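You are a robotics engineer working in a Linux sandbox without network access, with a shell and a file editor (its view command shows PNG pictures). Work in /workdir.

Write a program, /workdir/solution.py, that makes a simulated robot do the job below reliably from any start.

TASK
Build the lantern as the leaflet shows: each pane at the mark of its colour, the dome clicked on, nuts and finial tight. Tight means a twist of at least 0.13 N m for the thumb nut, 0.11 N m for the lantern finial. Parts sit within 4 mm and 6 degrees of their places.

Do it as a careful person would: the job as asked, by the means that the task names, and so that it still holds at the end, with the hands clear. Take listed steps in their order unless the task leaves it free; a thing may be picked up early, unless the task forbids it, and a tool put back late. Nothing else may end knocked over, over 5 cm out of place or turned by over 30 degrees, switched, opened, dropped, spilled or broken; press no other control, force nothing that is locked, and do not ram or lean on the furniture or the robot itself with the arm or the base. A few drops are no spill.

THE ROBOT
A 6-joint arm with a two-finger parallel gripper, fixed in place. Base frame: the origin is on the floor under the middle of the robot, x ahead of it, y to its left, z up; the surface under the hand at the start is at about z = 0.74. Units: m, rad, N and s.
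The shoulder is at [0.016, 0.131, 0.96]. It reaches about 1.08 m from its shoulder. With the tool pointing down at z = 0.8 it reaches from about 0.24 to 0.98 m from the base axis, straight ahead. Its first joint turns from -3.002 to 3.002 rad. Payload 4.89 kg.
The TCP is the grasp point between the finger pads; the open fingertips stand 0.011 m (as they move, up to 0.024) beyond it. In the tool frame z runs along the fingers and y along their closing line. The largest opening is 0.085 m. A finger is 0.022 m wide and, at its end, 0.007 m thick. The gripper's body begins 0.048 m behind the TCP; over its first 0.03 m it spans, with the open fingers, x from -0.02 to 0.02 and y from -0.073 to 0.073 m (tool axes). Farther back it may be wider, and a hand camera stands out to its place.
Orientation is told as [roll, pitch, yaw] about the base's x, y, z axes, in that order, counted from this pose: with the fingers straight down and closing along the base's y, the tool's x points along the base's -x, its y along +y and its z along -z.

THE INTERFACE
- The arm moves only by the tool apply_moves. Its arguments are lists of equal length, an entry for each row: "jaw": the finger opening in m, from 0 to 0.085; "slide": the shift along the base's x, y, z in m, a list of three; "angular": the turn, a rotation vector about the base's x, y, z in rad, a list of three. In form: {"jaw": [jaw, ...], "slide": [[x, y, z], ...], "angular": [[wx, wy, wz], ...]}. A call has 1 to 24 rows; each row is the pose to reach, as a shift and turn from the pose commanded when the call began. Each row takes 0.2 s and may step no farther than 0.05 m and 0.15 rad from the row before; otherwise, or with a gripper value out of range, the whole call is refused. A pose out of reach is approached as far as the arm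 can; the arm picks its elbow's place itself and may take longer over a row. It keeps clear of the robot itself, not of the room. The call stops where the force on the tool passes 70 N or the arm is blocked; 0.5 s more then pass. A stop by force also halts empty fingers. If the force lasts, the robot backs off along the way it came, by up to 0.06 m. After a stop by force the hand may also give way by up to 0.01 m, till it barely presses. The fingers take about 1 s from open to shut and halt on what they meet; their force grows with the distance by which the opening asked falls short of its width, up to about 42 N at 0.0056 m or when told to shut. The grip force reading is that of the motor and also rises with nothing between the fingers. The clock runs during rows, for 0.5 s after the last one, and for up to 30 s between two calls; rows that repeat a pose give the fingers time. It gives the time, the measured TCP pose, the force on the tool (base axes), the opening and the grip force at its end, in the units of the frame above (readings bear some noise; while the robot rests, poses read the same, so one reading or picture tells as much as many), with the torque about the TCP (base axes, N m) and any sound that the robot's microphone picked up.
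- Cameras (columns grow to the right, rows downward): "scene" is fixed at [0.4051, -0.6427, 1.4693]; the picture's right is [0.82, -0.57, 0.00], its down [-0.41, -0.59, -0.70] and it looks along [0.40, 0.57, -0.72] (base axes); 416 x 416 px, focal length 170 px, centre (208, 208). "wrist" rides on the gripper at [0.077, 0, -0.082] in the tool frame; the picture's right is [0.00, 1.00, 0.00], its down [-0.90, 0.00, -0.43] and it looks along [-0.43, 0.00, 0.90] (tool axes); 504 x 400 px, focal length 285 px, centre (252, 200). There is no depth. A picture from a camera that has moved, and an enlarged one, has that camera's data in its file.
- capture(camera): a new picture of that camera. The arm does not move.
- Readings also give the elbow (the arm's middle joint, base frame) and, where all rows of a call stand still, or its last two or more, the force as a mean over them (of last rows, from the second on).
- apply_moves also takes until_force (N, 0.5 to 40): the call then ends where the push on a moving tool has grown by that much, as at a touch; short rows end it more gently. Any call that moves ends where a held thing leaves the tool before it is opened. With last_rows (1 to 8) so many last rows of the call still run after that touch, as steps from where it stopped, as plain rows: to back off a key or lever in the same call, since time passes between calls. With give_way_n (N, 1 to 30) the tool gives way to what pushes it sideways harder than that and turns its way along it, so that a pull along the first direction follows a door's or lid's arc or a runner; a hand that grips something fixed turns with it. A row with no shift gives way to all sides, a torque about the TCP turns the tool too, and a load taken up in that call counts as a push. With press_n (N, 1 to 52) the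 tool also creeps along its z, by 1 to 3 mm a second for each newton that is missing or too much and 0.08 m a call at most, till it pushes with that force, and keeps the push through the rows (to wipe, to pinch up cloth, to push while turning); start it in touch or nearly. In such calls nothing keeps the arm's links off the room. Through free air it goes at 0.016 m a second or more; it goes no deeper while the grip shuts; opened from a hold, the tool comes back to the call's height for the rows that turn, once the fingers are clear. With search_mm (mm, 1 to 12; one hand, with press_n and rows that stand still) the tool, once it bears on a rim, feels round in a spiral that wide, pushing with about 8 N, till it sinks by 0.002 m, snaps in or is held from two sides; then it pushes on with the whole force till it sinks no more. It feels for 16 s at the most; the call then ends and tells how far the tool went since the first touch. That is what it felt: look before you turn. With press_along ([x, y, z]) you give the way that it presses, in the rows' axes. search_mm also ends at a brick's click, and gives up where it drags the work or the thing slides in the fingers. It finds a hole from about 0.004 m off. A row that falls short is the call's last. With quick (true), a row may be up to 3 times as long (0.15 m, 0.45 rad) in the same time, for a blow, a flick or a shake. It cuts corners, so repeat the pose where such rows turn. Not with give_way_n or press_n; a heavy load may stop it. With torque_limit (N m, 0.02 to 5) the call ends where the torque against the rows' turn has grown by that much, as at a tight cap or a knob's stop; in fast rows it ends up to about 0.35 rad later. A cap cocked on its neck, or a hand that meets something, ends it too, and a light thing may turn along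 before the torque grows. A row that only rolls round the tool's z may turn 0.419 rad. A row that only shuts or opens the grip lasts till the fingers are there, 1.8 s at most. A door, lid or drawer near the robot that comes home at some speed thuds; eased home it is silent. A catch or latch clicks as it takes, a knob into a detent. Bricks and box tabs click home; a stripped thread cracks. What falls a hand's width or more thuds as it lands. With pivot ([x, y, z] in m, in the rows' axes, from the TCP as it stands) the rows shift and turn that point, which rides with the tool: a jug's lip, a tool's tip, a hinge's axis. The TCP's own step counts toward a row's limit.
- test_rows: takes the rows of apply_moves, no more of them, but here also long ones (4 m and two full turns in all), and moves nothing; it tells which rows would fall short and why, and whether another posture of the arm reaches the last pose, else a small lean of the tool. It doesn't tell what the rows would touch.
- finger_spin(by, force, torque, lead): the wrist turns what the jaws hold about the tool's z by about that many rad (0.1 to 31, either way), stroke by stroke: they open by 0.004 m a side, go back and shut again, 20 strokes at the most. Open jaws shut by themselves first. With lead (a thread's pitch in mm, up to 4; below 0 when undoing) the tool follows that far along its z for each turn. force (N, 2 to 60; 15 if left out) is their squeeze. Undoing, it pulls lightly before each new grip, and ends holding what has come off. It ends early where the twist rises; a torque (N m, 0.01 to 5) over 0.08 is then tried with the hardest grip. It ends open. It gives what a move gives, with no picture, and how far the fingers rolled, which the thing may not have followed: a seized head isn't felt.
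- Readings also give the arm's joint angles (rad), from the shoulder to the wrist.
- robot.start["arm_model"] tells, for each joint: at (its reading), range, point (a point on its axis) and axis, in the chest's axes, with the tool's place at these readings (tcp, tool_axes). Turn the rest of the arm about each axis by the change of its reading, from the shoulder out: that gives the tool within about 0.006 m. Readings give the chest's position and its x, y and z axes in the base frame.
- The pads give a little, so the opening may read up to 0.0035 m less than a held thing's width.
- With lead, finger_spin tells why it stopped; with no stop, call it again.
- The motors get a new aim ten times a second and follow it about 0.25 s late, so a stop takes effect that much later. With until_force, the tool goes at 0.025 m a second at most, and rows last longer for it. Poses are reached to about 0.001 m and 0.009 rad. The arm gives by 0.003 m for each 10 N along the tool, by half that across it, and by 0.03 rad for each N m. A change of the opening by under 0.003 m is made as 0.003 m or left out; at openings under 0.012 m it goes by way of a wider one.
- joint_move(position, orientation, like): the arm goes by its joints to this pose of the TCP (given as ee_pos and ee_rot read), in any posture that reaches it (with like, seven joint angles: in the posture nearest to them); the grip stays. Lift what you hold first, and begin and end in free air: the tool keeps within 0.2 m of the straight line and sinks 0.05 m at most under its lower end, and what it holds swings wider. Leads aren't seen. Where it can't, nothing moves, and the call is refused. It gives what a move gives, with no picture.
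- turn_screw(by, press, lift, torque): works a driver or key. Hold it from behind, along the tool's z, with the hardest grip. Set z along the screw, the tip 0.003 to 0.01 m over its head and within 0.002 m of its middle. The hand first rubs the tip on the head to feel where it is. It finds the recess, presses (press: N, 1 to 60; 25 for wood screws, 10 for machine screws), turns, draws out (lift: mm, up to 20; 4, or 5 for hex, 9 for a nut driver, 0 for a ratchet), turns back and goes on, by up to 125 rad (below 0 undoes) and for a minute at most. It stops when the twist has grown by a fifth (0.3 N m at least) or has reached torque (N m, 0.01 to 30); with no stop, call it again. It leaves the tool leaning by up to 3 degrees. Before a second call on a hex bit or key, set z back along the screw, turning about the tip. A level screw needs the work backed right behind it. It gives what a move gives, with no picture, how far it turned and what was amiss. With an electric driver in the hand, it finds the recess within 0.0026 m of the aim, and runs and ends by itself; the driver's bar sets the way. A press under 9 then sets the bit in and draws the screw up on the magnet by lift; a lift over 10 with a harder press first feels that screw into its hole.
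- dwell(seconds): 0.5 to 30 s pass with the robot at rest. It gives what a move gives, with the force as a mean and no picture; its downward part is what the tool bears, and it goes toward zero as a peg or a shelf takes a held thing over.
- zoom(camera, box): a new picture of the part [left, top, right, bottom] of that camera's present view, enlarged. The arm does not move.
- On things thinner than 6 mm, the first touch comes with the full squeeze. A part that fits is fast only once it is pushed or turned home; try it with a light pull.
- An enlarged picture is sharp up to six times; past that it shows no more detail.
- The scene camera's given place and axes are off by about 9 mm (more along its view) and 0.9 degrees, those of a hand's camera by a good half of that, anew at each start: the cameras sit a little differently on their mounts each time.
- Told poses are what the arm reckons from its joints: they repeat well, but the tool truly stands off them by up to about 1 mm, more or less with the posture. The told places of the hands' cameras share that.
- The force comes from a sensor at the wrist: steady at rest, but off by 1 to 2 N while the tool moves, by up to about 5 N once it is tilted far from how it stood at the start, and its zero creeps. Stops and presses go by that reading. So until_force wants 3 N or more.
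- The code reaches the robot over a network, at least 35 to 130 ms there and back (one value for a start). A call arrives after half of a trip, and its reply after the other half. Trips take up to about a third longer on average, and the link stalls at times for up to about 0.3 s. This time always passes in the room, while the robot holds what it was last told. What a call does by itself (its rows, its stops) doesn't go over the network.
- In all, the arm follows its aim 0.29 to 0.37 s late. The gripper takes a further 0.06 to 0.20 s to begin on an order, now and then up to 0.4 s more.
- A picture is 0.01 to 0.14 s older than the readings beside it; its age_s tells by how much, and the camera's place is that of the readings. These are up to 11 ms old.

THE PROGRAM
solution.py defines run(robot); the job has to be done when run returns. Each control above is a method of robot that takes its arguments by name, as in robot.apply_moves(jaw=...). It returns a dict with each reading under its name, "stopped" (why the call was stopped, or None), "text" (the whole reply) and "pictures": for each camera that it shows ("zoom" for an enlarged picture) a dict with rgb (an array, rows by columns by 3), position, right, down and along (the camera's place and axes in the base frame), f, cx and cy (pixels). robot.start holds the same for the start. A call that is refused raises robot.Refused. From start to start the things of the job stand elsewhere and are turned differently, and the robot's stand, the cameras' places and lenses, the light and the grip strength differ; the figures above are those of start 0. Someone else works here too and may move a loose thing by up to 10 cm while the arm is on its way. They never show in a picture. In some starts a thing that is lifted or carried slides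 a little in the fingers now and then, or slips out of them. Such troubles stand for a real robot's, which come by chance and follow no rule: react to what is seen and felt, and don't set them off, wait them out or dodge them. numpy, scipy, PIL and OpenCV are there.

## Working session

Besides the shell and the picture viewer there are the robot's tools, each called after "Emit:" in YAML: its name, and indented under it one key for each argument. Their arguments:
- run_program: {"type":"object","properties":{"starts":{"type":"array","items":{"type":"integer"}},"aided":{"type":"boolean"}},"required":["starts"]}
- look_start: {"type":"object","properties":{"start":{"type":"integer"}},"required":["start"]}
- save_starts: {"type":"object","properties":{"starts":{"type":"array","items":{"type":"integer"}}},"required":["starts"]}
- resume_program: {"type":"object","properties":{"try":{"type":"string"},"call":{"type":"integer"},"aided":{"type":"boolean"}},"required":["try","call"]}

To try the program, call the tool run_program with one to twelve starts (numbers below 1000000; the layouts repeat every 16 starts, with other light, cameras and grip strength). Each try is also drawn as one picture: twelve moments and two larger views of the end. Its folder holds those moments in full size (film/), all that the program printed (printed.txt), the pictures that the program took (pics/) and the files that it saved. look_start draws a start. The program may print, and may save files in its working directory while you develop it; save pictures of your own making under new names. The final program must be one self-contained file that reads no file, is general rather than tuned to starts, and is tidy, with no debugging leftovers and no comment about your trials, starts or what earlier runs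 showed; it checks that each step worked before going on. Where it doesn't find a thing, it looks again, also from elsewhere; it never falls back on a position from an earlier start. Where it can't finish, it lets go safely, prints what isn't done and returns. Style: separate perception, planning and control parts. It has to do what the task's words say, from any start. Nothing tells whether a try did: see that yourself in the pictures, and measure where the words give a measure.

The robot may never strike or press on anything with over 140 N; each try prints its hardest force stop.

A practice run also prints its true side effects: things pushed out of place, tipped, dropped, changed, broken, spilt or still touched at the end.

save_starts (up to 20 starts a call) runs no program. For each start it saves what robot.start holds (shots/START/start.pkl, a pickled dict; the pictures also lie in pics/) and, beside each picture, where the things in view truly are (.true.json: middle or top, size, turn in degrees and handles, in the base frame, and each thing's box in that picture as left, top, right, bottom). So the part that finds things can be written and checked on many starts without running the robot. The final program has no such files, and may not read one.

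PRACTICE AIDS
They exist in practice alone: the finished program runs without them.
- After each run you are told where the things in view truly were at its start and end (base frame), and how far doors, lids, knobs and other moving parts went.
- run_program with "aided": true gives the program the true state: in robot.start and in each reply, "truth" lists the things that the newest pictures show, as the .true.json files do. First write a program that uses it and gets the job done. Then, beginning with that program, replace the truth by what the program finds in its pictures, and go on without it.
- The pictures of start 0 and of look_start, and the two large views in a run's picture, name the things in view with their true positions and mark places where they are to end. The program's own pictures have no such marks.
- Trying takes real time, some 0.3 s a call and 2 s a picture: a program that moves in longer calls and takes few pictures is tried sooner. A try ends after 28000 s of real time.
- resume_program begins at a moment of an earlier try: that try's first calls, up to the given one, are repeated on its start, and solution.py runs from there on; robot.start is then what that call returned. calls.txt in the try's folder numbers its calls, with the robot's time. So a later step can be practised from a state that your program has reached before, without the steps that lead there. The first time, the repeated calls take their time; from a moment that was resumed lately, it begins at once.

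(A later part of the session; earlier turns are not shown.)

```bash
cd /workdir && cat src/b_find.py
```

```text
def largest_patch(mask):
    patches, _ = ndimage.label(mask)
    return patches == 1 + np.bincount(patches.ravel(), minlength=2)[1:].argmax()


def table_outline(picture, height):
    """The corners of the table top, roughly, from the fixed camera's picture."""
    view = View(picture, Camera())
    blueness = view.blueness()
    blue = (blueness > 0.115) & (blueness < 0.3) & (view.rgb[..., 2] > 35)
    pixels = np.argwhere(largest_patch(ndimage.binary_opening(blue, np.ones((5, 5)))))[:, ::-1]
    if len(pixels) < 100:
        raise Trouble("the table does not show")
    return cv2.convexHull(view.on_plane(pixels + 0.5, height)[:, :2].astype(np.float32))


class FloorMap:
    """The table from above: where it is bare, and where no view shows it."""

    CELL = 3 * MM
    REACH = 1.35

    def __init__(self, views, height):
        self.height = height
        axis = np.arange(-self.REACH, self.REACH, self.CELL)
        self.shown, seen_bare = np.zeros((2, len(axis), len(axis)), np.uint8)
        self.warm = np.zeros(self.shown.shape, np.float32)
        for view in views:
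            corners = self.cells(view.on_plane(box((0, view.size[0]), (0, view.size[1]), [0])[:, :2], height))
            (x0, y0), (x1, y1) = np.clip([corners.min(axis=0), corners.max(axis=0)], 0, len(axis))
            if x0 == x1 or y0 == y1:
                continue
            x, y = np.meshgrid(axis[x0:x1], axis[y0:y1], indexing="ij")
            pixels = view.project(np.stack([x, y, np.full(x.shape, height + 4 * MM)], axis=-1))
            shown = sample(view.clear(finger_margin=8 * MM), pixels) > 0.9
            self.shown[x0:x1, y0:y1] += shown
            table = cv2.erode(view.likeness("table"), np.ones((3, 3)))
            seen_bare[x0:x1, y0:y1] += shown & (sample(table, pixels) > 0.6)
            self.warm[x0:x1, y0:y1] += shown * view.likeness("wood", pixels)
        self.bare = seen_bare > 0.22 * self.shown
        self.warm /= np.maximum(self.shown, 1)

    def cells(self, points):
        return np.round((np.asarray(points)[..., :2] + self.REACH) / self.CELL).astype(int)

    def point(self, cell):
        return np.r_[np.array(cell) * self.CELL - self.REACH, self.height]

    def points(self, mask):
        cells = np.argwhere(mask)
        return np.c_[cells * self.CELL - self.REACH, np.full(len(cells), self.height)]

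    def at(self, grid, points):
        cells = np.clip(self.cells(points), 0, len(grid) - 1)
        return grid[cells[..., 0], cells[..., 1]]

    def footprint(self, solids, margin=0.0):
        mask = np.zeros(self.bare.shape, np.uint8)
        for solid in filter(len, solids):
            cv2.fillConvexPoly(mask, cv2.convexHull(self.cells(solid)[:, ::-1].astype(np.int32)), 1)
        return self.distance_to(mask > 0) <= margin

    def distance_to(self, mask):
        return cv2.distanceTransform((~mask).astype(np.uint8), cv2.DIST_L2, 5) * self.CELL

    @cached_property
    def open_space(self):
        """The largest bare patch."""
        robot_foot = self.footprint([circle(0.36)])
        return largest_patch(ndimage.binary_opening(self.bare & ~robot_foot, iterations=4))

    @cached_property
    def top(self):
        return self.footprint([self.points(self.open_space)])

    @cached_property
    def inside(self):
        """How far each cell is from the table's edge."""
        return self.distance_to(~self.top)

    def covered_on(self, table):
        return (self.shown > 0) & ~self.bare & (table.inside > 0.01)

    @cached_property
    def covered(self):
        return self.covered_on(self)

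    def stencils(self, shape, yaw):
        """Averaging kernels for the inside of a shape's footprint and for the rim round it."""
        half = int(shape.radius / self.CELL) + 6
        mask = np.zeros((2 * half + 1, 2 * half + 1), np.uint8)
        for value, solids in ((1, shape.solids), (0, [window[0] for window in shape.windows])):
            for solid in solids:
                cells = np.round(solid @ rotation(UP * yaw).T / self.CELL)[:, 1::-1] + half
                cv2.fillConvexPoly(mask, cv2.convexHull(cells.astype(np.int32)), value)
        core = cv2.erode(mask, np.ones((3, 3)))
        rim = cv2.dilate(mask, np.ones((11, 11))) - cv2.dilate(mask, np.ones((3, 3)))
        return [(kernel / kernel.sum()).astype(np.float32) for kernel in (core, rim)]

    def matches(self, shape, yaws, covered, count):
        """The poses at which a large shape's footprint best fits the covered cells."""
        cells = np.argwhere(ndimage.binary_opening(covered))
        if not len(cells) or not count:
            return []
        low, high = np.maximum(cells.min(axis=0) - 8, 0), cells.max(axis=0) + 8
        window = np.s_[low[0]:high[0], low[1]:high[1]]
        full = (covered * np.clip(0.5 + self.warm, 0, 1))[window].astype(np.float32)
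        best, turn = np.zeros((2,) + full.shape, np.float32)
        for yaw in yaws:
            core, rim = self.stencils(shape, yaw)
            inside = cv2.filter2D(full, -1, core, borderType=cv2.BORDER_CONSTANT)
            around = cv2.filter2D(covered[window].astype(np.float32), -1, rim, borderType=cv2.BORDER_CONSTANT)
            score = inside * inside * inside * (1 - around)
            turn[score > best], best = yaw, np.maximum(best, score)
        poses = []
        while len(poses) < count and best.max() > 0.2:
            x, y = np.unravel_index(best.argmax(), best.shape)
            poses.append(standing(self.point(low + (x, y)), turn[x, y]))
            best[max(x - 15, 0):x + 15, max(y - 15, 0):y + 15] = 0
        return poses

    def blobs(self, covered):
        """The middles of the covered patches that may be small parts."""
        depth = ndimage.gaussian_filter(self.distance_to(~covered), 1)
        peaks = (depth == ndimage.maximum_filter(depth, 9)) & (depth > 4 * MM) & (depth < 0.03)
        return self.points(peaks)

    @cached_property
    def walls(self):
        """Points of the walls that may stand behind the table's far edges."""
        outside = self.distance_to(self.top)
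        ring = (outside > 0.04) & (outside < 0.045)
        points = self.points(ring)
        outward = np.stack([slope[ring] for slope in np.gradient(outside)], axis=1)
        feet = thinned(points[(outward * points[:, :2]).sum(axis=1) > 0], 0.02)
        return np.vstack([feet + z * UP for z in np.arange(0, 0.8, 0.02)])

    @cached_property
    def leaflet(self):
        """Points that fill the leaflet's stand, the largest thing there: a wedge behind its
        straight front edge."""
        filled = self.top & ~self.open_space & (self.shown > 0)
        core = largest_patch(self.distance_to(~filled) > 0.055)
        if core.sum() * self.CELL ** 2 < 0.012:
            return np.zeros((0, 3))
        paper = filled & (self.distance_to(core) < 0.08)
        rim = self.points(paper & (self.distance_to(self.open_space) < 0.012))
        middle, lines = self.points(paper).mean(axis=0), []
        for angle in bearing(middle) + np.arange(-60, 60, 1.5) * DEG:
            counts, borders = np.histogram(rim @ level(angle), np.arange(0, middle @ level(angle), 0.012))
            lines.append((counts.max(), angle, borders[counts.argmax()] + 0.006))
        _, angle, offset = max(lines)
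        frame = standing(offset * level(angle) + self.height * UP, angle)
        local = transform(inverse(frame), self.points(paper))
        ends = np.percentile(local[local[:, 0] < 0.06, 1], [0, 100])
        filling = np.mgrid[-0.008:0.21:0.01, ends[0] - 0.005:ends[1] + 0.015:0.01, 0:0.28:0.01].reshape(3, -1).T
        return transform(frame, filling[filling[:, 2] < 1.4 * filling[:, 0] + 0.012])


def views_of(views, point, count):
    """The views that show this point best: unhidden and from close above."""
    shown = [view for view in views if sample(view.clear(finger_margin=8 * MM), view.project(point)) > 0.9]
    return sorted(shown, key=lambda view: np.linalg.norm(view.pose[:3, 3] - point))[:count]


def finish_share(views, thing):
    """How much of a thing's silhouette has the colour of its material."""
    masks = [view.cover(thing.solids) * view.clear() for view in views]
    total = sum((mask * view.likeness(thing.shape.finish)).sum() for view, mask in zip(views, masks))
    return total / max(sum(mask.sum() for mask in masks), 1)


def find_cage(views, floor, carried=()):
    """The cage's pose, or None."""
    for guess in floor.matches(CAGE, np.arange(0, 45, 15) * DEG, floor.covered, 3):
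        turns = [guess @ standing((0, 0, 0), a * DEG) for a in range(0, 180, 5)]
        for view in views_of(views, guess[:3, 3], 3):
            fit = fit_cage([view], turns, 0.018, carried=carried)
            if fit.share > 0.4 and fit.count > 25:
                return fit.pose
    return None


def pane_colour(view, at):
    """The colour of the pane that a view from the front shows at this pose, or None."""
    face = view.project(transform(at, box([0], np.linspace(-19, 19, 9), np.linspace(60, 90, 7)) * MM))
    shares = {colour: view.likeness(colour, face).mean() for colour in SIDE_COLOURS}
    colour = max(shares, key=shares.get)
    return colour if shares[colour] > 0.4 else None


def fit_rack(views, guess, radius, hidden_by=()):
    """Fits a rack's outline, leaving out what its panes may hide."""
    panes = [transform(guess, RACK_LOAD)]
    turns = [guess @ standing((0, 0, 0), a * DEG) for a in (-2, 0, 2)]
    return fit_on_table(views, RACK, turns, radius, panes + list(hidden_by))


def fit_crown(views, guess, radius, turns=(0, 45)):
    fits = [fit_on_table(views, CROWN, [guess @ standing((0, 0, 0), a * DEG)], radius) for a in turns]
    return max(fits, key=lambda fit: fit.share)


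def fit_resting(views, shape, point, radius, hidden_by):
    """Fits a small part near a point of the table in each of the ways in which it can rest."""
    half = shape.height / 2
    fits = [fit_on_table(views, shape, [pose(point)], radius, hidden_by)]
    for tilt in shape.tilts:
        guesses = [resting(shape, point - min(shape.radius, half) * np.sin(tilt) * level(a), a, tilt)
                   for a in np.arange(0, 360, 20) * DEG]
        fits.append(fit_on_table(views, shape, guesses, max(half - shape.radius, radius), hidden_by))
    return fits


def identify(views, point, shapes, hidden_by=()):
    """Which of these small parts stands or lies at the point: (thing, score)."""
    best = (None, 0.0)
    for shape in shapes:
        if finish_share(views, Thing(Shape("", shape.finish, [disc(6, 4, 16)]), pose(point))) < 0.35:
            continue
        for fit in fit_resting(views, shape, point, 8 * MM, hidden_by):
            thing = Thing(shape, fit.pose)
            score = fit.share * min(1.0, finish_share(views, thing) / 0.6)
            if not thing.upright and shape is not FINIAL:
                score -= 0.08
            if score > best[1]:
                best = (thing, score)
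    return best


def find_things(views, table, known, wanted, closer):
    """Finds parts of the wanted shapes (a list, with repeats) among what the known things
    leave unexplained. table is the map of the whole table; closer(point) gives closer
    views of a point where these leave a doubt."""
    floor, found = FloorMap(views, table.height), []

    def solids():
        return [solid for thing in known + found for solid in thing.solids]

    def unexplained():
        return floor.covered_on(table) & ~floor.footprint(solids() + [table.leaflet], 6 * MM)

    def missing(shape):
        return wanted.count(shape) - sum(thing.shape is shape for thing in found)

    def is_new(point):
        return all(np.linalg.norm((thing.middle - point)[:2]) > 0.02 for thing in known + found)

    for shape, yaws in ((CROWN, range(0, 45, 5)), (DOME, [0]), (RACK, range(0, 180, 3))):
        for _ in range(missing(shape)):
            for guess in floor.matches(shape, np.array(yaws) * DEG, unexplained(), 3):
                near = views_of(views, guess[:3, 3], 4)
                fit = (fit_rack(near, guess, 0.012) if shape is RACK else
                       fit_crown(near, guess, 0.012) if shape is CROWN else
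                       fit_on_table(near, shape, [guess], 0.012))
                if fit.share > 0.4:
                    found.append(Thing(shape, fit.pose))
                    break

    small = [shape for shape in SMALL_PARTS if shape in wanted]
    tall = solids() + [transform(t.pose, RACK_LOAD) for t in known + found if t.shape is RACK]
    guesses = [(*identify(views_of(views, point, 3), point, small, tall), point)
               for point in (floor.blobs(unexplained()) if small else [])]
    for thing, score, point in sorted(guesses, key=lambda guess: -guess[1]):
        if score > 0.1 and any(map(missing, small)) and is_new(thing.middle):
            if score < 0.7 or not missing(thing.shape):
                thing, score = identify(closer(point), point, list(filter(missing, small)), tall)
            if score > 0.55 and is_new(thing.middle):
                found.append(thing)
    return found


def colour_patch(view, colour, table, hidden_by):
    """The mask of the largest patch of a colour that lies over the table and is no known thing."""
    mask = view.likeness(colour) * view.clear(hidden_by) > 0.5
    mask[mask] = table.at(table.top, view.on_plane(np.argwhere(mask)[:, ::-1] + 0.5, table.height))
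    return largest_patch(ndimage.binary_closing(mask, iterations=3))


def patch_middle(view, patch, z):
    """Where a patch is, taken at that height, and its area there."""
    middle = view.on_plane(np.argwhere(patch)[:, ::-1].mean(axis=0, keepdims=True) + 0.5, z)[0]
    return middle, patch.sum() / view.scale(middle) ** 2


def match_pane(views, patches, middle, hidden_by):
    """The pose near that middle at which a pane best covers these patches, by a narrowing random search."""
    def overlap(middles, axes):
        total, points = 0.0, middles[:, None] + face @ axes.transpose(0, 2, 1)
        for view, patch, mask in zip(views, patches, masks):
            slant = abs(axes[:, :, 0] @ unit(middle - view.pose[:3, 3])) + 0.05
            area = 52 * 100 * slant * (MM * view.scale(middle)) ** 2
            covered, clear = (area[:, None] * sample(mask, view.project(points)).mean(axis=1)).T
            total += covered / (clear + patch.sum() - covered + 1)
        return total

    face = box([0], np.linspace(-22, 22, 5), np.linspace(-45, 45, 9)) * MM
    masks = [np.dstack([patch, view.clear(hidden_by)]) for view, patch in zip(views, patches)]
    random = np.random.default_rng(0)
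    middles, axes = np.tile(middle, (4000, 1)), Rotation.from_quat(random.normal(size=(4000, 4))).as_matrix()
    for spread in np.geomspace(1, 0.08, 12):
        middles = middles + random.normal(0, 0.012 * spread, middles.shape)
        axes = rotation(random.normal(0, 0.25 * spread, middles.shape)) @ axes
        best = np.argsort(-overlap(middles, axes))[:100].repeat(20)
        middles, axes = middles[best], axes[best]
    return pose(middles[0], axes[0]) @ pose(-PANE.height / 2 * UP)


def settled(at, height):
    """A loose pane's pose with its top end uppermost, and square on the table if it nearly is so."""
    at = at if at[2, 2] > 0 else at @ PANE_END_FOR_END
    steepest = at[:3, abs(at[2, :3]).argmax()]
    turn = rotation_between(steepest * np.sign(steepest[2]), UP)
    if np.linalg.norm(turn) < 3 * DEG:
        middle = pose(Thing(PANE, at).middle)
        at = middle @ pose(axes=rotation(turn)) @ inverse(middle) @ at
    above = Thing(PANE, at).vertices[:, 2].min() - height
    return shifted(at, -above * UP) if above < 2.5 * MM else at


def find_pane(views, table, known, colour, closer):
    """The pose of a loose pane, whether it lies, stands or leans; None if none shows."""
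    def edges_at(at):
        return [outline_edges(view, PANE, at).within(view.clear(hidden_by)) for view in views]

    hidden_by = [solid for solid in [table.leaflet] + [s for thing in known for s in thing.solids] if len(solid)]
    patches = [(view, colour_patch(view, colour, table, hidden_by)) for view in views]
    seen = [patch_middle(view, patch, table.height + 0.02) for view, patch in patches if patch.any()]
    middle, area = max(seen, key=lambda entry: entry[1], default=(None, 0.0))
    views = closer(middle) if area > 0.025 ** 2 else []
    if len(views) < 2:
        return None
    at = match_pane(views, [colour_patch(view, colour, table, hidden_by) for view in views], middle, hidden_by)
    fit = fit_edges(edges_at, at, [0.1] * 3 + [0.01] * 3, 5 * MM, pose(Thing(PANE, at).middle))
    return settled(fit.pose, table.height) if fit.share > 0.6 and fit.count > 50 else None


def fit_thing(views, thing, radius, hidden_by):
    """Fits a thing that should be within radius of where it was."""
    if thing.seat:
        return fit_raised(views[0], thing.shape, thing.pose, radius, hidden_by)
    if thing.shape is CAGE:
        return fit_cage(views, [thing.pose], radius, hidden_by)
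    if thing.shape is RACK:
        return fit_rack(views, thing.pose, radius, hidden_by)
    fit = fit_on_table(views, thing.shape, [thing.pose], radius, hidden_by)
    if thing.shape in SMALL_PARTS and fit.share < 0.85:     # it may have rolled or tipped
        below = np.r_[thing.middle[:2], thing.vertices[:, 2].min()]
        other = max(fit_resting(views, thing.shape, below, radius, hidden_by), key=lambda fit: fit.share)
        if other.share > max(fit.share + 0.1, 0.7):
            return other
    return fit


def fit_in_hand(view, shape, hold, lifted):
    """Fits a held part. While it rests its height is known; once lifted it may have
    slid up or down. The crown, held at its rim, may also have turned any way."""
    def edges_at(at):
        return visible_edges(view, shape, at, fingers)

    def fit_from(start):
        if shape is CROWN:
            fits = [fit_edges(edges_at, start @ standing((0, 0, 0), turn * DEG),
                              [2 * DEG] * 3 + [2 * MM, 0.6 * MM, 2 * MM], 4 * MM, pads) for turn in (0, -3, 3)]
            return max(fits, key=lambda fit: fit.count)
        spread = (0.15 * MM, 0.15 * MM, 2 * MM) if lifted else (1.5 * MM, 0.6 * MM, 0.1 * MM)
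        return fit_edges(edges_at, start, (0, 0.3 * DEG, 0, *spread), 2 * MM, pads)

    fingers = [planes_of(transform(view.tool, solid)) for solid in finger_solids(view.opening)]
    expected, pads = view.tool @ hold, view.tool @ pose([0, 0, 0.012])
    best = fit_from(expected)
    for slide in (0, -5, 5, -10, 10) if lifted else ():
        start = shifted(expected, slide * MM * UP)
        nearby = np.arange(-2.5, 2.6, 0.5)[:, None] * MM * UP
        fit = fit_from(shifted(start, best_shift(edges_at(start), start[:3, 3], nearby, 0.5 * MM)[0]))
        if fit.share > best.share + 0.05:
            best = fit
    return best


class Scene:
    """What is known of the table and of the things on it."""

    def __init__(self, height):
        self.height = height
        self.floor = None
        self.things = []
        self.held = None        # the thing in the hand
        self.hold = None        # and its pose in the tool frame

    @property
    def cage(self):
        return self.all(CAGE)[0]

    @property
    def surroundings(self):
        return np.zeros((0, 3)) if self.floor is None else np.vstack([self.floor.walls, self.floor.leaflet])

    def all(self, shape):
        return [thing for thing in self.things if thing.shape is shape]

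    def on(self, seat):
        return [thing for thing in self.things if thing.seat is seat]

    def is_vacant(self, seat, place):
        return all(np.linalg.norm(thing.position - place[:3, 3]) > 0.025 for thing in self.on(seat))

    def family(self, thing):
        """All that stands on the table in one piece with this thing."""
        return [other for other in self.things if other.root is thing.root]

    def carried(self, thing):
        """The solids of all that a thing on the table carries, in its frame."""
        return [transform(inverse(thing.pose), solid) for other in self.family(thing)
                if other is not thing for solid in other.solids]

    def move(self, thing, to):
        """Notes a thing's new pose; what it carries goes along."""
        change = to @ inverse(thing.pose)
        for carried in self.on(thing):
            self.move(carried, change @ carried.pose)
        thing.pose = to

    def refit(self, thing, views, radius=0.012):
        """Updates a thing's pose from new views; returns whether they show it there."""
        fit = fit_thing(views, thing, radius, self.hiding(views[0], thing))
        if fit.share < (0.8 if thing.shape is STUD else 0.5) or fit.count < 20:
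            return False
        self.move(thing, fit.pose)
        return True

    def shows(self, thing, view):
        """Whether the view shows a thing where it is thought to be."""
        if thing.shape is PANE:
            return pane_colour(view, thing.pose) == thing.colour
        fit = fit_thing([view], thing, 3 * MM, self.hiding(view, thing))
        return fit.share > 0.5 and fit.count > 30 and apart(fit.pose, thing.pose) < 2.5 * MM

    def hiding(self, view, thing):
        """The solids of the other things that may stand in front of this one, but for thin rods."""
        solids, eye = [], view.pose[:3, 3]
        for other in self.things:
            if other is not thing and other is not self.held:
                gap = np.linalg.norm((other.position - thing.position)[:2])
                if gap < other.shape.radius + thing.shape.radius + np.linalg.norm((eye - thing.position)[:2]):
                    solids += [solid for solid in other.solids if np.ptp(solid[:, :2], axis=0).max() > 6 * MM]
        return solids
```

```bash
cd /workdir && cat src/c_kin.py src/c_plan.py
```

```text
# ======================================================================
# Planning
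# ======================================================================

class Kinematics:
    """Where the arm's links lie for a pose of the tool, in its starting posture."""

    STRETCH_MARGIN = 4 * MM
    ROLL_MARGIN = 0.12

    def __init__(self, start):
        model = start["arm_model"]
        points = np.array(model["point"]) + start["chest position"]
        across, tool_z = np.array(model["axis"][1]), np.array(model["axis"][6])

        def span(v, without):
            return np.linalg.norm(v - (v @ without) * without)

        self.shoulder = points[0]
        self.upper_arm = span(points[3] - points[1], across)
        self.forearm = span(points[4] - points[3], across)
        self.side = (points[6] - points[0]) @ across
        self.wrist = span(points[6] - points[5], tool_z)
        self.tool = (np.array(model["tcp"]) + start["chest position"] - points[5]) @ tool_z
        self.roll_limit = model["range"][6][1] - self.ROLL_MARGIN

    def polar(self, point):
        offset = np.asarray(point)[:2] - self.shoulder[:2]
        return np.linalg.norm(offset), bearing(offset)

    def at_polar(self, radius, angle, z):
        return self.shoulder * [1, 1, 0] + radius * level(angle) + z * UP

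    def heading(self, point):
        """The bearing of the arm's plane when the wrist is above this point."""
        radius, angle = self.polar(point)
        return angle - np.arcsin(min(self.side / radius, 1.0))

    def links(self, tool):
        """Returns the stretch from shoulder to wrist, the roll of the last joint,
        and the elbow and three wrist joints as points."""
        along = tool[:3, 2]
        hand_root = tool[:3, 3] - self.tool * along
        across = level(self.heading(hand_root) + np.pi / 2)
        outward = unit(np.cross(along, across))
        bend = hand_root - self.wrist * outward
        forearm_end = bend - self.side * across
        line = forearm_end - self.shoulder
        stretch = np.linalg.norm(line)
        part = (stretch ** 2 + self.upper_arm ** 2 - self.forearm ** 2) / (2 * stretch)
        rise = np.sqrt(max(self.upper_arm ** 2 - part ** 2, 0.0))
        elbow = self.shoulder + (part * line + rise * np.cross(line, across)) / stretch
        roll = np.arctan2(-outward @ tool[:3, 1], -outward @ tool[:3, 0])
        return stretch, roll, np.array([elbow, forearm_end, bend, hand_root])

    def spare_reach(self, tool):
        return self.upper_arm + self.forearm - self.STRETCH_MARGIN - self.links(tool)[0]

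    def reaches(self, tool):
        stretch, roll, joints = self.links(tool)
        meets_stand = any(self.polar(joint)[0] < 0.19 and joint[2] < self.shoulder[2] + 0.1 for joint in joints[1:])
        return (0.16 < stretch <= self.upper_arm + self.forearm - self.STRETCH_MARGIN
                and abs(roll) < self.roll_limit and self.polar(tool[:3, 3])[0] > 0.22 and not meets_stand)

    def is_near(self, point):
        """Whether the fingers reach from straight above what stands at this point."""
        return self.spare_reach(pose(point + 0.15 * UP, FINGERS_DOWN)) > 0

    def drawn_in(self, tool, spare=0.0):
        """The pose, brought towards the arm's base as far as its reach demands."""
        inward = -level(self.polar(tool[:3, 3])[1])
        for _ in range(8):
            lack = spare - self.spare_reach(tool)
            if lack <= 0:
                break
            tool = shifted(tool, inward * (lack + 0.2 * MM))
        return tool

    def between(self, a, b, count):
        """Poses from a to b, round the arm's base, turning as the last joint allows."""
        def coordinates(p):
            swing = rotation_between(-UP, p[:3, 2])
            yaw = bearing(-(rotation(-swing) @ p[:3, 0]))
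            return np.r_[self.polar(p[:3, 3]), p[2, 3], wrap(yaw - self.heading(p[:3, 3])), swing]

        poses = []
        for c in np.linspace(coordinates(a), coordinates(b), count):
            point = self.at_polar(*c[:3])
            poses.append(pose(point, rotation(c[4:]) @ tool_axes(self.heading(point) + c[3])))
        return poses


def spheres(start, end, radius):
    """A row of overlapping spheres between two points, all given in mm."""
    count = 1 + int(np.ceil(np.linalg.norm(np.subtract(end, start)) / (1.3 * radius)))
    return np.c_[np.linspace(start, end, count), np.full(count, radius)] * MM


class Body:
    """The hand and what it holds, as spheres in the tool frame."""

    def __init__(self, opening, load=None):
        y, tip = opening / 2 / MM, fingertip_depth(opening) / MM
        knuckle = (44 + 0.4 * y, -33 - 0.25 * y)
        finger = np.vstack(
            [spheres((x, y + 3.5, tip - 4), (x, y + 3.5, tip - 38), 4) for x in (-7, 0, 7)]
            + [spheres((x, y + 8, tip - 15), (x, y + 8, tip - 36), 6) for x in (-3, 3)]
            + [spheres((x, y + 12, tip - 44), (x, *knuckle), 11) for x in (-4, 4)]
            + [spheres((x, y + 8, tip - 50), (x, 12, -58), 9) for x in (-11, 11)]
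            + [spheres((0, *knuckle), (0, 30, -85), 16)])
        self.spheres = np.vstack([
            finger, finger * [1, -1, 1, 1],
            spheres((0, -20, -74), (0, 20, -74), 26), spheres((0, 0, -110), (0, 0, -230), 44),
            spheres((83, -4, -94), (83, 4, -94), 24), spheres((45, 0, -115), (70, 0, -112), 15)])
        self.load = np.zeros((0, 3)) if load is None else load


TIGHT = 1.5 * MM    # the least clearance for fingers that work close to a part


class Obstacles:
    """What stands on and around the table, as a cloud of points."""

    FAR = 0.04

    def __init__(self, kinematics, scene, ignore=()):
        self.kinematics, self.height = kinematics, scene.height
        self.tree = cKDTree(np.vstack([scene.surroundings, np.zeros(3)] + [
            transform(thing.pose, thing.shape.surface) for thing in scene.things
            if thing not in ignore and thing is not scene.held]))

    def distance(self, points, radii=0.0):
        reach = self.FAR + np.max(radii)
        return np.min(self.tree.query(points, distance_upper_bound=reach)[0] - radii, initial=self.FAR)

    def clearance(self, tool, body):
        """The smallest gap, up to FAR, between any obstacle and the arm, hand or load."""
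        joints = self.kinematics.links(tool)[2]
        arm = np.vstack([np.linspace(joints[0], joints[1], 7), joints[2:]])
        centres, radii = transform(tool, body.spheres[:, :3]), body.spheres[:, 3]
        above_table = centres[:, 2] - radii - self.height
        fingertips = body.spheres[:, 2] > -20 * MM
        if above_table[fingertips].min() < 0.5 * MM:
            return 0.0
        small = radii < 12 * MM
        return min(self.distance(arm, 0.062), above_table[~fingertips].min(),
                   self.distance(centres[small], radii[small]), self.distance(centres[~small], radii[~small]),
                   self.distance(transform(tool, body.load)))

    def least(self, poses, body, enough=0.0):
        """The smallest clearance along poses; zero if one is out of reach or not clear enough."""
        if not all(self.kinematics.reaches(p) for p in poses):
            return 0.0
        gap = self.FAR
        for p in poses:
            gap = min(gap, self.clearance(p, body))
            if gap <= enough:
                return 0.0
        return gap

    def hides(self, eye, points):
        """Whether something stands between the eye and any of these points."""
        return any(self.distance(np.linspace(eye, p + 0.012 * unit(eye - p), 60)) < 5 * MM for p in points)


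def route(obstacles, start, goal, body):
    """A clear way from start to goal: up, round the arm's base, and down."""
    kinematics = obstacles.kinematics
    margin = min(0.02, 0.7 * min(obstacles.clearance(start, body), obstacles.clearance(goal, body)))
    count = 2 * len(straight(start, goal))
    heights = np.arange(max(start[2, 3], goal[2, 3]), obstacles.height + 0.56, 0.03)
    for z in [None, *heights]:
        ends = [p if z is None else kinematics.drawn_in(shifted(p, (z - p[2, 3]) * UP), 5 * MM)
                for p in (start, goal)]
        across = [kinematics.drawn_in(p, MM) for p in kinematics.between(*ends, count)[1:-1]]
        near_ends = (straight(start, ends[0])[1:] + across[:2] + across[-2:]
                     + straight(ends[1], goal)[:-1])
        enough = 0.015 if count > 8 else margin
        if obstacles.least(across[2:-2:2], body, enough) and obstacles.least(near_ends, body, margin):
            return straight(start, ends[0]) + across + straight(ends[1], goal)
    raise Trouble("there is no clear way")


def aimed(point, distance, yaw, lean, ray):
    """The tool pose that shows the point along this ray of the camera."""
    axes = tool_axes(yaw, lean)
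    eye = point - distance * unit(axes @ CAMERA_MOUNT[:3, :3] @ [*ray, 1])
    return pose(eye - axes @ CAMERA_MOUNT[:3, 3], axes)


def survey_poses(kinematics, outline, height):
    """Three sweeps over the table; between them they show all of it that is in reach."""
    for radius, above, lean, angles in ((0.42, 0.40, -0.15, range(-80, 160, 30)),
                                        (0.74, 0.36, -0.10, range(140, -100, -20)),
                                        (0.80, 0.36, 0.35, range(-70, 150, 20))):
        for angle in np.array(angles) * DEG:
            point = kinematics.at_polar(radius, angle, height + above)
            if cv2.pointPolygonTest(outline, point[:2].tolist(), True) > 0.06:
                yield kinematics.drawn_in(pose(point, tool_axes(angle, lean)), 5 * MM)


def calibration_poses(kinematics, point):
    """Views of the cage from all sides, in the picture's middle and near its borders."""
    for yaw, lean, distance, *ray in ((0, -0.1, 0.48, 0, -0.25), (0, 0.15, 0.33, 0, -0.3),
                                      (0.5, -0.1, 0.37, 0.42, -0.25), (1.5, -0.1, 0.33, 0, -0.3),
                                      (2.6, -0.2, 0.34, 0, -0.25), (0, -0.1, 0.37, -0.42, -0.25),
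                                      (-1.5, -0.1, 0.33, 0, -0.3), (-2.6, -0.2, 0.34, 0, -0.25)):
        yield kinematics.drawn_in(aimed(point, distance, kinematics.heading(point) + yaw, lean, ray), 0.01)


def free_spots(kinematics, scene, near):
    """Roomy bare places on the table in easy reach, the nearest first."""
    floor = scene.floor
    taken = floor.footprint([s for thing in scene.things if thing is not scene.held for s in thing.solids])
    room = floor.distance_to(~(floor.bare & floor.top) | taken)
    spots = np.array([kinematics.at_polar(radius, angle, scene.height)
                      for radius in np.arange(0.40, 0.76, 0.05) for angle in np.arange(-80, 140, 5) * DEG])
    space = floor.at(room, spots)
    cost = np.linalg.norm(spots - near, axis=1) - 6 * np.minimum(space, 0.11)
    return [spots[k] for k in np.argsort(cost) if space[k] > 0.05]


def slide_inward(kinematics, scene, thing, longest, suffices):
    """The shortest clear slide of a thing towards the arm that suffices, or None."""
    others = Obstacles(kinematics, scene, scene.family(thing))
    surface = transform(thing.pose, thing.shape.surface)
    inward = kinematics.polar(thing.position)[1] + np.pi
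    for distance in np.arange(4 * MM, longest, 2 * MM):
        for turn in np.array([0, 15, -15, 30, -30, 45, -45]) * DEG:
            shift = distance * level(inward + turn)
            if suffices(shift) and others.distance(surface + shift) > 5 * MM:
                return shift
    return None


def cage_slide(kinematics, scene):
    """The slide of the cage that lets the fingers work on all of it from above; None if it
    needs none or has no room."""
    def spare_reach(shift):
        return min(kinematics.spare_reach(pose(point + shift, FINGERS_DOWN)) for point in work)

    cage = scene.cage
    work = [transform(slot_pose(cage, side), 0.22 * UP) for side in range(len(SIDE_COLOURS))]
    work += [transform(cage.pose, point) for point in [stud + 0.19 * UP for stud in STUDS] + [0.31 * UP]]
    if spare_reach(0) > 2 * MM:
        return None
    return slide_inward(kinematics, scene, cage, 0.15, lambda shift: spare_reach(shift) > 7 * MM)


def rack_slide(kinematics, scene, pane):
    """A slide of its rack that brings a pane nearer and leaves the rack about in its place, or None."""
    def gain(shift):
        return kinematics.polar(pane.position)[0] - kinematics.polar(pane.position + shift)[0]

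    for wanted in (0.032, 0.024, 0.015):
        shift = slide_inward(kinematics, scene, pane.seat, 0.039, lambda shift: gain(shift) > wanted)
        if shift is not None:
            return shift
    return None


SQUARE_ON = 80 * DEG    # fingers that lean more than this to a part's axis cannot stand it up


@dataclass
class Grasp:
    """A way to hold a part."""
    tool: np.ndarray        # the tool's pose in the part's frame
    width: float
    lean: float             # between the fingers and the part's axis
    approach: float         # the length of the last, straight stretch
    final: bool             # whether the part can be assembled with it
    play: float = 0.018     # how much wider than the part the fingers open

    @property
    def opening(self):
        return self.width + self.play


def droop_of(thing):
    """How far a lying part's axis points below the level."""
    return max(0.0, lean_of(thing.pose) - 90 * DEG)


def grasp_of(thing, yaw, lean, lower=0.0):
    """The grasp from this side of the part, with the fingertips clear of its foot and of the table."""
    width, height, past = np.array(thing.shape.grip) * MM - [0, lower, 0]
    by_edges = thing.shape is PANE and abs(np.cos(yaw)) > 0.5
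    if by_edges:
        width, past = 52 * MM, MM if abs(lean) > SQUARE_ON else past
    tool = drawn_back(pose(height * UP, tool_axes(yaw, lean)), fingertip_depth(width) - past)
    corners = box((-PAD_HALF_WIDTH, PAD_HALF_WIDTH), [0], [fingertip_depth(width)])
    tool = shifted(tool, UP * max(0.0, 1.5 * MM - transform(tool, corners)[:, 2].min()))
    above_table = transform(thing.pose @ tool, corners)[:, 2].min() - thing.vertices[:, 2].min()
    tool = shifted(tool, thing.pose[2, :3] * max(0.0, 0.8 * MM - above_table))
    approach = thing.shape.height - height - lower + past + 0.022
    return Grasp(tool, width, abs(lean), approach, lean == 0 and not by_edges, 0.007 if by_edges else 0.018)


def collar_grasp(angle, flip):
    """The crown is too wide for the fingers; they pinch its collar."""
    tips = pose(COLLAR_RADIUS * level(angle) + (CROWN_PLATE + 2 * MM) * UP, tool_axes(angle + np.pi / 2 + flip))
    return Grasp(drawn_back(tips, fingertip_depth(5 * MM)), 5 * MM, 0.0, 0.06, True)


def grasps_of(thing, heading):
    """All grasps of a part, in groups from the most to the least welcome."""
    if thing.shape is CROWN:
        grasps = [collar_grasp(at * DEG, flip) for at in np.arange(0, 360, 22.5) for flip in (0, np.pi)]
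        return [sorted(grasps, key=lambda grasp: abs(wrap(bearing(-(thing.pose @ grasp.tool)[:3, 0]) - heading)))]
    if not thing.upright and thing.shape is not PANE:
        return [[grasp_of(thing, yaw, np.cos(yaw) * (lean * DEG + droop_of(thing)))
                 for yaw in (0, np.pi) for lean in leans] for leans in ((45,), (60, 30), (90, 120))]
    turns = np.array([0, 180, 90, -90] if thing.shape is PANE else range(-165, 181, 15)) * DEG
    turns = sorted(turns, key=lambda turn: abs(wrap(thing.yaw + turn - heading)))
    if not thing.upright:       # a pane is least apt to swing when held near its middle
        return [[grasp_of(thing, turn, sign * lean * DEG, lower) for sign in (1, -1) for turn in turns]
                for leans in ((75, 65, 55, 45, 30, 15), (90,)) for lower in (0.03, 0.0) for lean in leans]
    straight_down = [grasp_of(thing, turn, 0.0) for turn in turns]
    return [[grasp for grasp in straight_down if grasp.final]] + [
        [grasp_of(thing, turn, sign * lean * DEG) for sign in (1, -1) for turn in turns]
        for lean in (15, 30, 40, 50, 60)]


def best_of(candidates, clearance, ample=0.012):
    """The first candidate with ample clearance, else the one with the most; None if none is clear."""
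    best, most = None, 0.0
    for candidate in candidates:
        gap = clearance(candidate)
        if gap >= ample:
            return candidate
        if gap > most:
            best, most = candidate, gap
    return best


def lift_of(thing):
    """How far a part must rise straight up before it is free."""
    return RACK_HEIGHT - RACK_FLOOR + 0.012 if thing.seat else 0.015


def choose_grasp(obstacles, thing, can_set_down):
    """The most welcome grasp that is in reach and clear of everything, or None."""
    def clearance(grasp):
        tool = thing.pose @ grasp.tool
        way_in = straight(drawn_back(tool, grasp.approach), tool)
        gap = obstacles.least(way_in, Body(grasp.opening), TIGHT)
        gap = gap and min(gap, obstacles.least([shifted(tool, lift_of(thing) * UP)], Body(grasp.width)))
        return gap if gap and (grasp.final or can_set_down(grasp)) else 0.0

    for group in grasps_of(thing, obstacles.kinematics.heading(thing.position)):
        grasp = best_of(group, clearance)
        if grasp:
            return grasp
    return None


def pinches_of(thing, shift):
    """Grasps to slide a thing by: a rack's wall from above, or one of the cage's leading posts,
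    low down and from outside."""
    def pinch(point, width, yaw, lean):
        tips = pose(point, tool_axes(yaw, lean * DEG))
        return Grasp(drawn_back(tips, fingertip_depth(width) - 8 * MM), width, abs(lean) * DEG, 0.05, False)

    if thing.shape is RACK:
        return [pinch([0, y, RACK_HEIGHT - 6 * MM], RACK_WALL, yaw, lean) for lean in (0, 20, -20, 40, -40)
                for y in (0, -0.072, 0.072, -0.12, 0.12) for yaw in (np.pi / 2, -np.pi / 2)]
    leading = sorted(POSTS, key=lambda post: -(thing.pose[:3, :3] @ post) @ shift)[:4]
    return [pinch(post + 0.05 * UP, POST_WIDTH, bearing(-post), lean) for post in leading for lean in (45, 55, 35)]


def choose_pinch(kinematics, scene, thing, shift):
    def clearance(grasp):
        tool, body = thing.pose @ grasp.tool, Body(grasp.opening)
        way_in = straight(drawn_back(tool, grasp.approach), tool)
        return min(everything.least(way_in, body, TIGHT), others.least([shifted(p, shift) for p in way_in], body))

    everything, others = Obstacles(kinematics, scene), Obstacles(kinematics, scene, scene.family(thing))
    return best_of(pinches_of(thing, shift), clearance, 5 * MM)


def spun(at, count=24):
    return [at @ standing((0, 0, 0), k * 2 * np.pi / count) for k in range(count)]


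def ways_to_rest(thing, grasp, spot, inward):
    """Groups of poses in which a part may be let go on a spot: on its foot, at worst a little
    aslant, or else on its side and pointing inward, so that the next grasp can stand it up."""
    droop = droop_of(thing)
    if thing.shape is PANE or grasp.lean - droop > SQUARE_ON:
        tilt = min(thing.shape.tilts, key=lambda tilt: abs(tilt - lean_of(thing.pose)))
        lying = [resting(thing.shape, spot, inward + turn, tilt) for turn in (0.5, -0.5, 1.0, -1.0)]
        return [[way for at in lying for way in spun(at, 2)]]
    return [[resting(thing.shape, spot, yaw * DEG, tilt) for yaw in range(0, 360, 15)]
            for tilt in np.unique([0, droop / 2, droop])]


def choose_placing(obstacles, targets, hold, opening, rise):
    """Of these poses for a held part, the one that the hand can best bring it to from rise above it."""
    def clearance(target):
        tool = target @ inverse(hold)
        return obstacles.least([tool, shifted(tool, rise * UP), drawn_back(tool, 0.03)], body, TIGHT)

    def awkwardness(target):
        tool = target @ inverse(hold)
        return abs(wrap(bearing(tool[:3, 1]) - np.pi / 2 - obstacles.kinematics.heading(tool[:3, 3])))

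    body = Body(opening)
    return best_of(sorted(targets, key=awkwardness), clearance)
```

```bash
cd /workdir && cat src/d_hand.py; sed -n 1,250p src/e_job.py
```

```text
# ======================================================================
# Control
# ======================================================================

class Hand:
    """Moves the tool, works the fingers and takes pictures with the hand camera."""

    ROWS_PER_CALL = 24
    GIVE = 0.4 * MM     # of the arm, for each newton along the fingers

    def __init__(self, robot, camera):
        self.robot, self.camera = robot, camera
        self.jaw = min(robot.start["width"], 0.085)
        self.bias = np.zeros(3)     # between the tool's told place and its camera's
        self.read(robot.start)

    def read(self, reply):
        self.reply, self.width = reply, max(reply["width"], 0.0)
        axes = Rotation.from_euler("xyz", reply["ee_rot"]).as_matrix() @ FINGERS_DOWN
        self.pose = pose(reply["ee_pos"] + self.bias, axes)
        return reply

    @property
    def force(self):
        return np.array(self.reply.get("mean force", self.reply["ft_force"]))

    @property
    def heard(self):
        return self.reply["text"].partition("heard:")[2]

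    def call(self, rows, **options):
        """Runs through these poses in one call; returns why it stopped early, or None."""
        reply = self.robot.apply_moves(
            jaw=[float(self.jaw)] * len(rows),
            slide=[(p[:3, 3] - self.pose[:3, 3]).tolist() for p in rows],
            angular=[rotation_vector(p[:3, :3] @ self.pose[:3, :3].T).tolist() for p in rows],
            **options)
        stopped = self.read(reply)["stopped"]
        if stopped and "left the tool" in stopped:
            raise Trouble("a part slipped out of the fingers")
        return stopped

    def run(self, rows, **options):
        for first in range(0, len(rows), self.ROWS_PER_CALL):
            stopped = self.call(rows[first:first + self.ROWS_PER_CALL], **options)
            if stopped:
                return stopped
        return None

    def follow(self, path, step=0.04):
        """Moves through free air along a path, starting and ending gently."""
        path = [self.pose] + path
        lengths = [max(np.linalg.norm(b[:3, 3] - a[:3, 3]) / step,
                       np.linalg.norm(rotation_vector(b[:3, :3] @ a[:3, :3].T)) / 0.13, 1e-6)
                   for a, b in zip(path, path[1:])]
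        marks = np.r_[0, np.cumsum(lengths)]
        paces = np.r_[0.4, np.ones(int(marks[-1])), 0.5, 0.2]
        rows = []
        for at in np.cumsum(paces) / paces.sum() * marks[-1]:
            k = min(np.searchsorted(marks, at), len(lengths)) - 1
            rows.append(blend(path[k], path[k + 1], (at - marks[k]) / lengths[k]))
        stopped = self.run(rows + [path[-1]])
        if stopped or np.linalg.norm(self.pose[:3, 3] - path[-1][:3, 3]) > 8 * MM:
            raise Trouble(f"the arm stopped short ({stopped})")

    def go(self, goal, step=0.04):
        self.follow([goal], step)

    def settle(self, goal):
        """Goes to a pose close by as exactly as the arm can."""
        self.go(goal, 0.015)
        if np.linalg.norm(self.pose[:3, 3] - goal[:3, 3]) > 0.45 * MM:
            self.call([goal] * 2)

    def feel(self, goal, force=4.0, step=1.5 * MM):
        """Creeps straight to goal; returns whether a touch ended the move."""
        return self.run(straight(self.pose, goal, step)[1:] + [goal], until_force=force) is not None

    def press(self, force, **options):
        """Pushes along the fingers, then eases off; returns what was heard meanwhile."""
        self.call([self.pose] * 10, press_n=force, **options)
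        heard = self.heard
        for _ in range(4):
            push = -np.dot(self.reply["ft_force"], self.pose[:3, 2])
            if push > 4:
                self.call([drawn_back(self.pose, push * self.GIVE)] * 3)
        return heard

    def spin(self, torque):
        """Screws on what the fingers hold, for a minute at most; returns whether it is tight."""
        reply = self.read(self.robot.finger_spin(by=31, force=15, torque=torque, lead=THREAD_PITCH_MM))
        self.jaw = self.width
        if "crack" in self.heard:
            raise Trouble("a thread cracked")
        return "rose to the torque" in (reply["stopped"] or "")

    def set_jaw(self, opening):
        if abs(opening - self.jaw) > MM:
            self.jaw = opening
            self.call([self.pose] * 2)

    def look(self, points=None):
        """A view by the hand camera, enlarged on these points if any are given."""
        if points is None:
            picture = self.robot.capture(camera="wrist")["pictures"]["wrist"]
        else:
            picture = self.robot.zoom(camera="wrist", box=self.box_around(points))["pictures"]["zoom"]
        view = View(picture, self.camera, self.width)
        self.bias += 0.3 * (view.tool[:3, 3] - self.pose[:3, 3])
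        self.pose = view.tool
        return view

    def box_around(self, points):
        lens = View(self.robot.start["pictures"]["wrist"], self.camera)
        pixels = lens.project(points, self.pose @ CAMERA_MOUNT @ self.camera.correction)
        low, high = np.clip([pixels.min(axis=0) - 8, pixels.max(axis=0) + 8], 0, lens.size)
        size = lens.size * np.clip(max((high - low) / lens.size), 0.2, 1.0)
        corner = np.clip((low + high - size) / 2, 0, lens.size - size)
        return [int(v) for v in np.r_[corner, corner + size]]


TURNS = np.array([0, 1, -1, 2, -2, 3, -3, 4, -4, 5, -5]) * 0.5
OVERRUN = 7 * MM    # how far below its place a part is lowered if it meets nothing


class Worker:
    """The skills: looking round, fetching things and setting them down."""

    def __init__(self, robot):
        self.robot = robot
        self.camera = Camera()
        self.hand = Hand(robot, self.camera)
        self.kinematics = Kinematics(robot.start)
        self.scene = Scene(NOMINAL_TABLE_HEIGHT)
        self.grasp = None           # how the held part was taken
        self.taken_from = None      # and what carried it before
        self.slid = []              # the things that were slid over the table

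    def obstacles(self, *ignore):
        return Obstacles(self.kinematics, self.scene, ignore)

    def body(self):
        scene = self.scene
        if scene.held is None:
            return Body(self.hand.jaw)
        return Body(self.hand.width, transform(scene.hold, thinned(scene.held.shape.surface, 8 * MM)))

    def travel(self, goal):
        self.hand.follow(route(self.obstacles(), self.hand.pose, goal, self.body()),
                         0.03 if self.scene.held else 0.045)

    def rise(self, height=0.26):
        """Lifts the hand straight up, above the parts on the table."""
        tool = self.hand.pose
        lack = self.scene.height + height - tool[2, 3]
        if lack > 0:
            self.hand.follow([self.kinematics.drawn_in(p, MM) for p in straight(tool, shifted(tool, lack * UP))], 0.03)

    def look(self, points=None):
        view = self.hand.look(points)
        if self.scene.held:
            view.load = [transform(view.tool @ self.scene.hold, solid) for solid in self.scene.held.shape.solids]
        return view

    def survey(self):
        self.hand.set_jaw(0.0)
        outline = table_outline(self.robot.start["pictures"]["scene"], self.scene.height)
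        views = []
        for station in survey_poses(self.kinematics, outline, self.scene.height):
            if self.obstacles().least([station], self.body(), 0.02):
                self.travel(station)
                views.append(self.look())
        return views

    def measure_table(self):
        """Finds the table's height by a light touch of the fingertips."""
        hand, scene = self.hand, self.scene
        spot = free_spots(self.kinematics, scene, hand.pose[:3, 3])[0]
        down = pose(spot + fingertip_depth(0) * UP, tool_axes(self.kinematics.heading(spot)))
        self.travel(shifted(down, 0.3 * UP))
        hand.go(shifted(down, 0.02 * UP))
        if not hand.feel(shifted(down, -0.02 * UP), step=MM):
            raise Trouble("the table is not where it should be")
        scene.height = hand.pose[2, 3] - fingertip_depth(0)
        hand.go(shifted(down, 0.3 * UP))

    def get_bearings(self):
        """Surveys the table, calibrates the hand camera and finds all the parts."""
        scene = self.scene
        views = self.survey()
        self.camera.learn_table_colour(views)
        scene.floor = FloorMap(views, scene.height)
        self.measure_table()
        cage = find_cage(views, FloorMap(views, scene.height))
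        if cage is None:
            raise Trouble("the cage does not show")
        scene.things = [Thing(CAGE, cage)]
        close = []
        for station in calibration_poses(self.kinematics, cage[:3, 3] + FLOOR_HEIGHT * UP):
            if self.obstacles().least([station], self.body(), 0.02):
                self.travel(station)
                close.append(self.look(transform(cage, CAGE.solids[0])))
        scene.cage.pose = calibrate(self.camera, close, cage)
        scene.things += [Thing(STUD, at, seat=scene.cage) for at in stud_poses(scene.cage)]
        scene.floor = FloorMap(views, scene.height)
        self.take_stock(views)

    def hides_its_place(self):
        """The crown fills the picture's middle and one side; other parts leave the view free."""
        return self.scene.held is not None and self.scene.held.shape is CROWN

    def observe(self, points, distance, directions, subject=()):
        """An enlarged view of the points, from the first of these directions (yaw, lean)
        that is in reach and unhindered; None if there is none."""
        middle = (points.min(axis=0) + points.max(axis=0)) / 2
        obstacles, others, body = self.obstacles(), self.obstacles(*subject), self.body()
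        beside = -0.45 * np.sign(self.scene.hold[1, 3]) if self.hides_its_place() else 0.0
        for farther in (1.0, 1.3):
            for yaw, lean in directions:
                station = aimed(middle, farther * distance, yaw, lean, (beside, -0.27))
                if (obstacles.least([station], body, 0.025)
                        and not others.hides((station @ CAMERA_MOUNT)[:3, 3], [middle])):
                    self.travel(station)
                    return self.look(points)
        return None

    def close_views(self, point):
        """Views of a small place from two sides."""
        heading = self.kinematics.heading(point)
        views = [self.observe(point + disc(40, 0, 50), 0.33,
                              [(heading + side * turn, lean) for lean in (0.15, 0.4, 0.65) for turn in (1.0, 0.4)])
                 for side in (1, -1)]
        return [view for view in views if view]

    def side_views(self, thing):
        """Enlarged views of a thing, one after another from different sides."""
        heading = self.kinematics.heading(thing.position)
        if thing.shape is PANE and thing.seat:
            facing = thing.yaw if np.cos(thing.yaw - heading) > 0 else thing.yaw + np.pi
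            sides = [[(facing + turn, lean) for lean in (0.55, 0.7, 0.4)] for turn in (0, 0.4, -0.4, np.pi)]
        else:
            sides = [[(heading + side * turn, lean) for lean in (0.1, 0.4, 0.65) for turn in (1.2, 0.5)]
                     for side in (1, -1)]
        for directions in sides:
            view = self.observe(surround(thing, 0.012), 0.22 + 1.2 * thing.shape.radius, directions,
                                self.scene.family(thing))
            if view:
                yield view

    def views_around(self, point, radius=0.2):
        """Views of the table round a point, from three sides."""
        self.hand.set_jaw(0.0)
        heading = self.kinematics.heading(point)
        sides = [[(heading + side * turn, lean) for lean in (-0.1, 0.15, 0.4, 0.65) for turn in (1.7, 0.8)]
                 for side in (1, 0, -1)]
        views = [self.observe(point + disc(radius / MM, 0, 50), 0.26 + radius, directions, self.scene.things)
                 for directions in sides]
        return [view for view in views if view]

    def read_rack(self, rack):
        """Looks at a rack from the front and notes which panes it holds."""
        scene = self.scene
        away = rack.yaw if level(rack.yaw) @ rack.position > 0 else rack.yaw + np.pi
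        for turns in ((0, -0.3, 0.3), (0.5, -0.5, np.pi)):
            view = self.observe(transform(rack.pose, np.vstack([RACK.vertices, RACK_LOAD])), 0.4,
                                [(away + turn, lean) for lean in (0.55, 0.7, 0.4) for turn in turns],
                                scene.family(rack))
            if view and scene.refit(rack, [view]):
                places = [pocket_pose(rack, index) for index in range(len(RACK_POCKETS))]
                seen = [Thing(PANE, at, pane_colour(view, at), rack) for at in places]
                scene.things = [t for t in scene.things if t.seat is not rack] + [t for t in seen if t.colour]
                return

    # ---------------------------------------------------------------- fetching

    def search(self, thing):
        """Looks for a thing that is not where it was: nearby first, then all over the table.
        If it is not found it is forgotten."""
        scene = self.scene
        thing = thing.root
        self.rise()
        others = [other for other in scene.things if other is not scene.held and other.root is not thing]
        for look_round in (lambda: self.views_around(thing.position * [1, 1, 0] + scene.height * UP), self.survey):
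            views = look_round()
            if thing.shape is CAGE:
                found = find_cage(views, FloorMap(views, scene.height), scene.carried(thing))
            elif thing.shape is PANE:
                found = find_pane(views, scene.floor, others, thing.colour, partial(self.views_around, radius=0.08))
            else:
                found = find_things(views, scene.floor, others, [thing.shape], self.close_views)
                found = found[0].pose if found else None
            if found is not None:
                if thing.shape in (CAGE, RACK):
                    found = min(spun(found, 2), key=lambda at: apart(at, thing.pose))
                scene.move(thing, found)
                return
        if thing.shape is not CAGE:
            scene.things = [other for other in scene.things if other.root is not thing]
        raise Trouble(f"the {thing} is nowhere to be seen")

    def take_stock(self, views):
        """Finds the parts that are not known yet, and reads the racks."""
        scene = self.scene
        lacking = list(KIT)
        for thing in scene.things:
            if thing.shape in lacking:
                lacking.remove(thing.shape)
        scene.things += find_things(views, scene.floor, scene.things, lacking, self.close_views)
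        if len(scene.all(PANE)) < len(SIDE_COLOURS):
            for rack in scene.all(RACK):
                self.read_rack(rack)

    def sight(self, thing, view, radius):
        """Updates a thing's pose from this view, or else from views of what carries it, or else
        by a search. Returns whether it is about where it was thought to be."""
        expected = thing.pose
        if (view and self.scene.refit(thing, [view], radius)
                or any(self.scene.refit(thing.root, [other]) for other in self.side_views(thing.root))):
            return apart(expected, thing.pose) < 8 * MM
        self.search(thing)
        return False

    def reach_for(self, thing, plan):
        """Brings the open hand to just short of the grasp that plan() gives, and returns that grasp."""
        for _ in range(4):
            grasp = plan()
            if grasp is None:
                self.reconsider(thing)
                grasp = plan()
            if grasp is None:
                raise Trouble(f"no grasp reaches the {thing}")
            self.hand.set_jaw(grasp.opening)
            self.travel(drawn_back(thing.pose @ grasp.tool, grasp.approach))
            if thing.seat:
                there = self.sight(thing.seat, self.look(), 4 * MM)
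            else:
                there = self.sight(thing, self.look(surround(thing, 0.012)), 0.012)
            if there:
                if apart(self.hand.pose, drawn_back(thing.pose @ grasp.tool, grasp.approach)) > 0.012:
                    self.travel(drawn_back(thing.pose @ grasp.tool, grasp.approach))
                return grasp
        raise Trouble(f"the {thing} does not stay put")

    def close_on(self, thing, grasp):
        hand, tool = self.hand, thing.pose @ grasp.tool
        hand.settle(drawn_back(tool, grasp.approach - 0.012))
        if hand.feel(tool, 6.0, 4 * MM):
            raise Trouble(f"the fingers met something on their way to the {thing}")
        hand.settle(tool)
        hand.set_jaw(0.0)
        if not grasp.width - 4.5 * MM < hand.width < grasp.width + 2 * MM:
            raise Trouble(f"the {thing} is not between the fingers")

    def pick_up(self, thing):
        hand, scene = self.hand, self.scene

        def can_set_down(grasp):
            return self.resting_place(thing, inverse(grasp.tool), grasp) is not None

        grasp = self.reach_for(thing, lambda: choose_grasp(self.obstacles(thing), thing, can_set_down))
        self.close_on(thing, grasp)
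        lift = lift_of(thing)
        self.grasp, self.taken_from = grasp, thing.seat
        scene.held, scene.hold, thing.seat = thing, inverse(grasp.tool), None
        self.check_hold(lifted=False)
        hand.go(shifted(hand.pose, lift * UP), 0.012)

    def slide(self, thing, shift):
        """Slides the cage or a rack over the table."""
        hand, scene = self.hand, self.scene
        grasp = self.reach_for(thing, lambda: choose_pinch(self.kinematics, scene, thing, shift))
```

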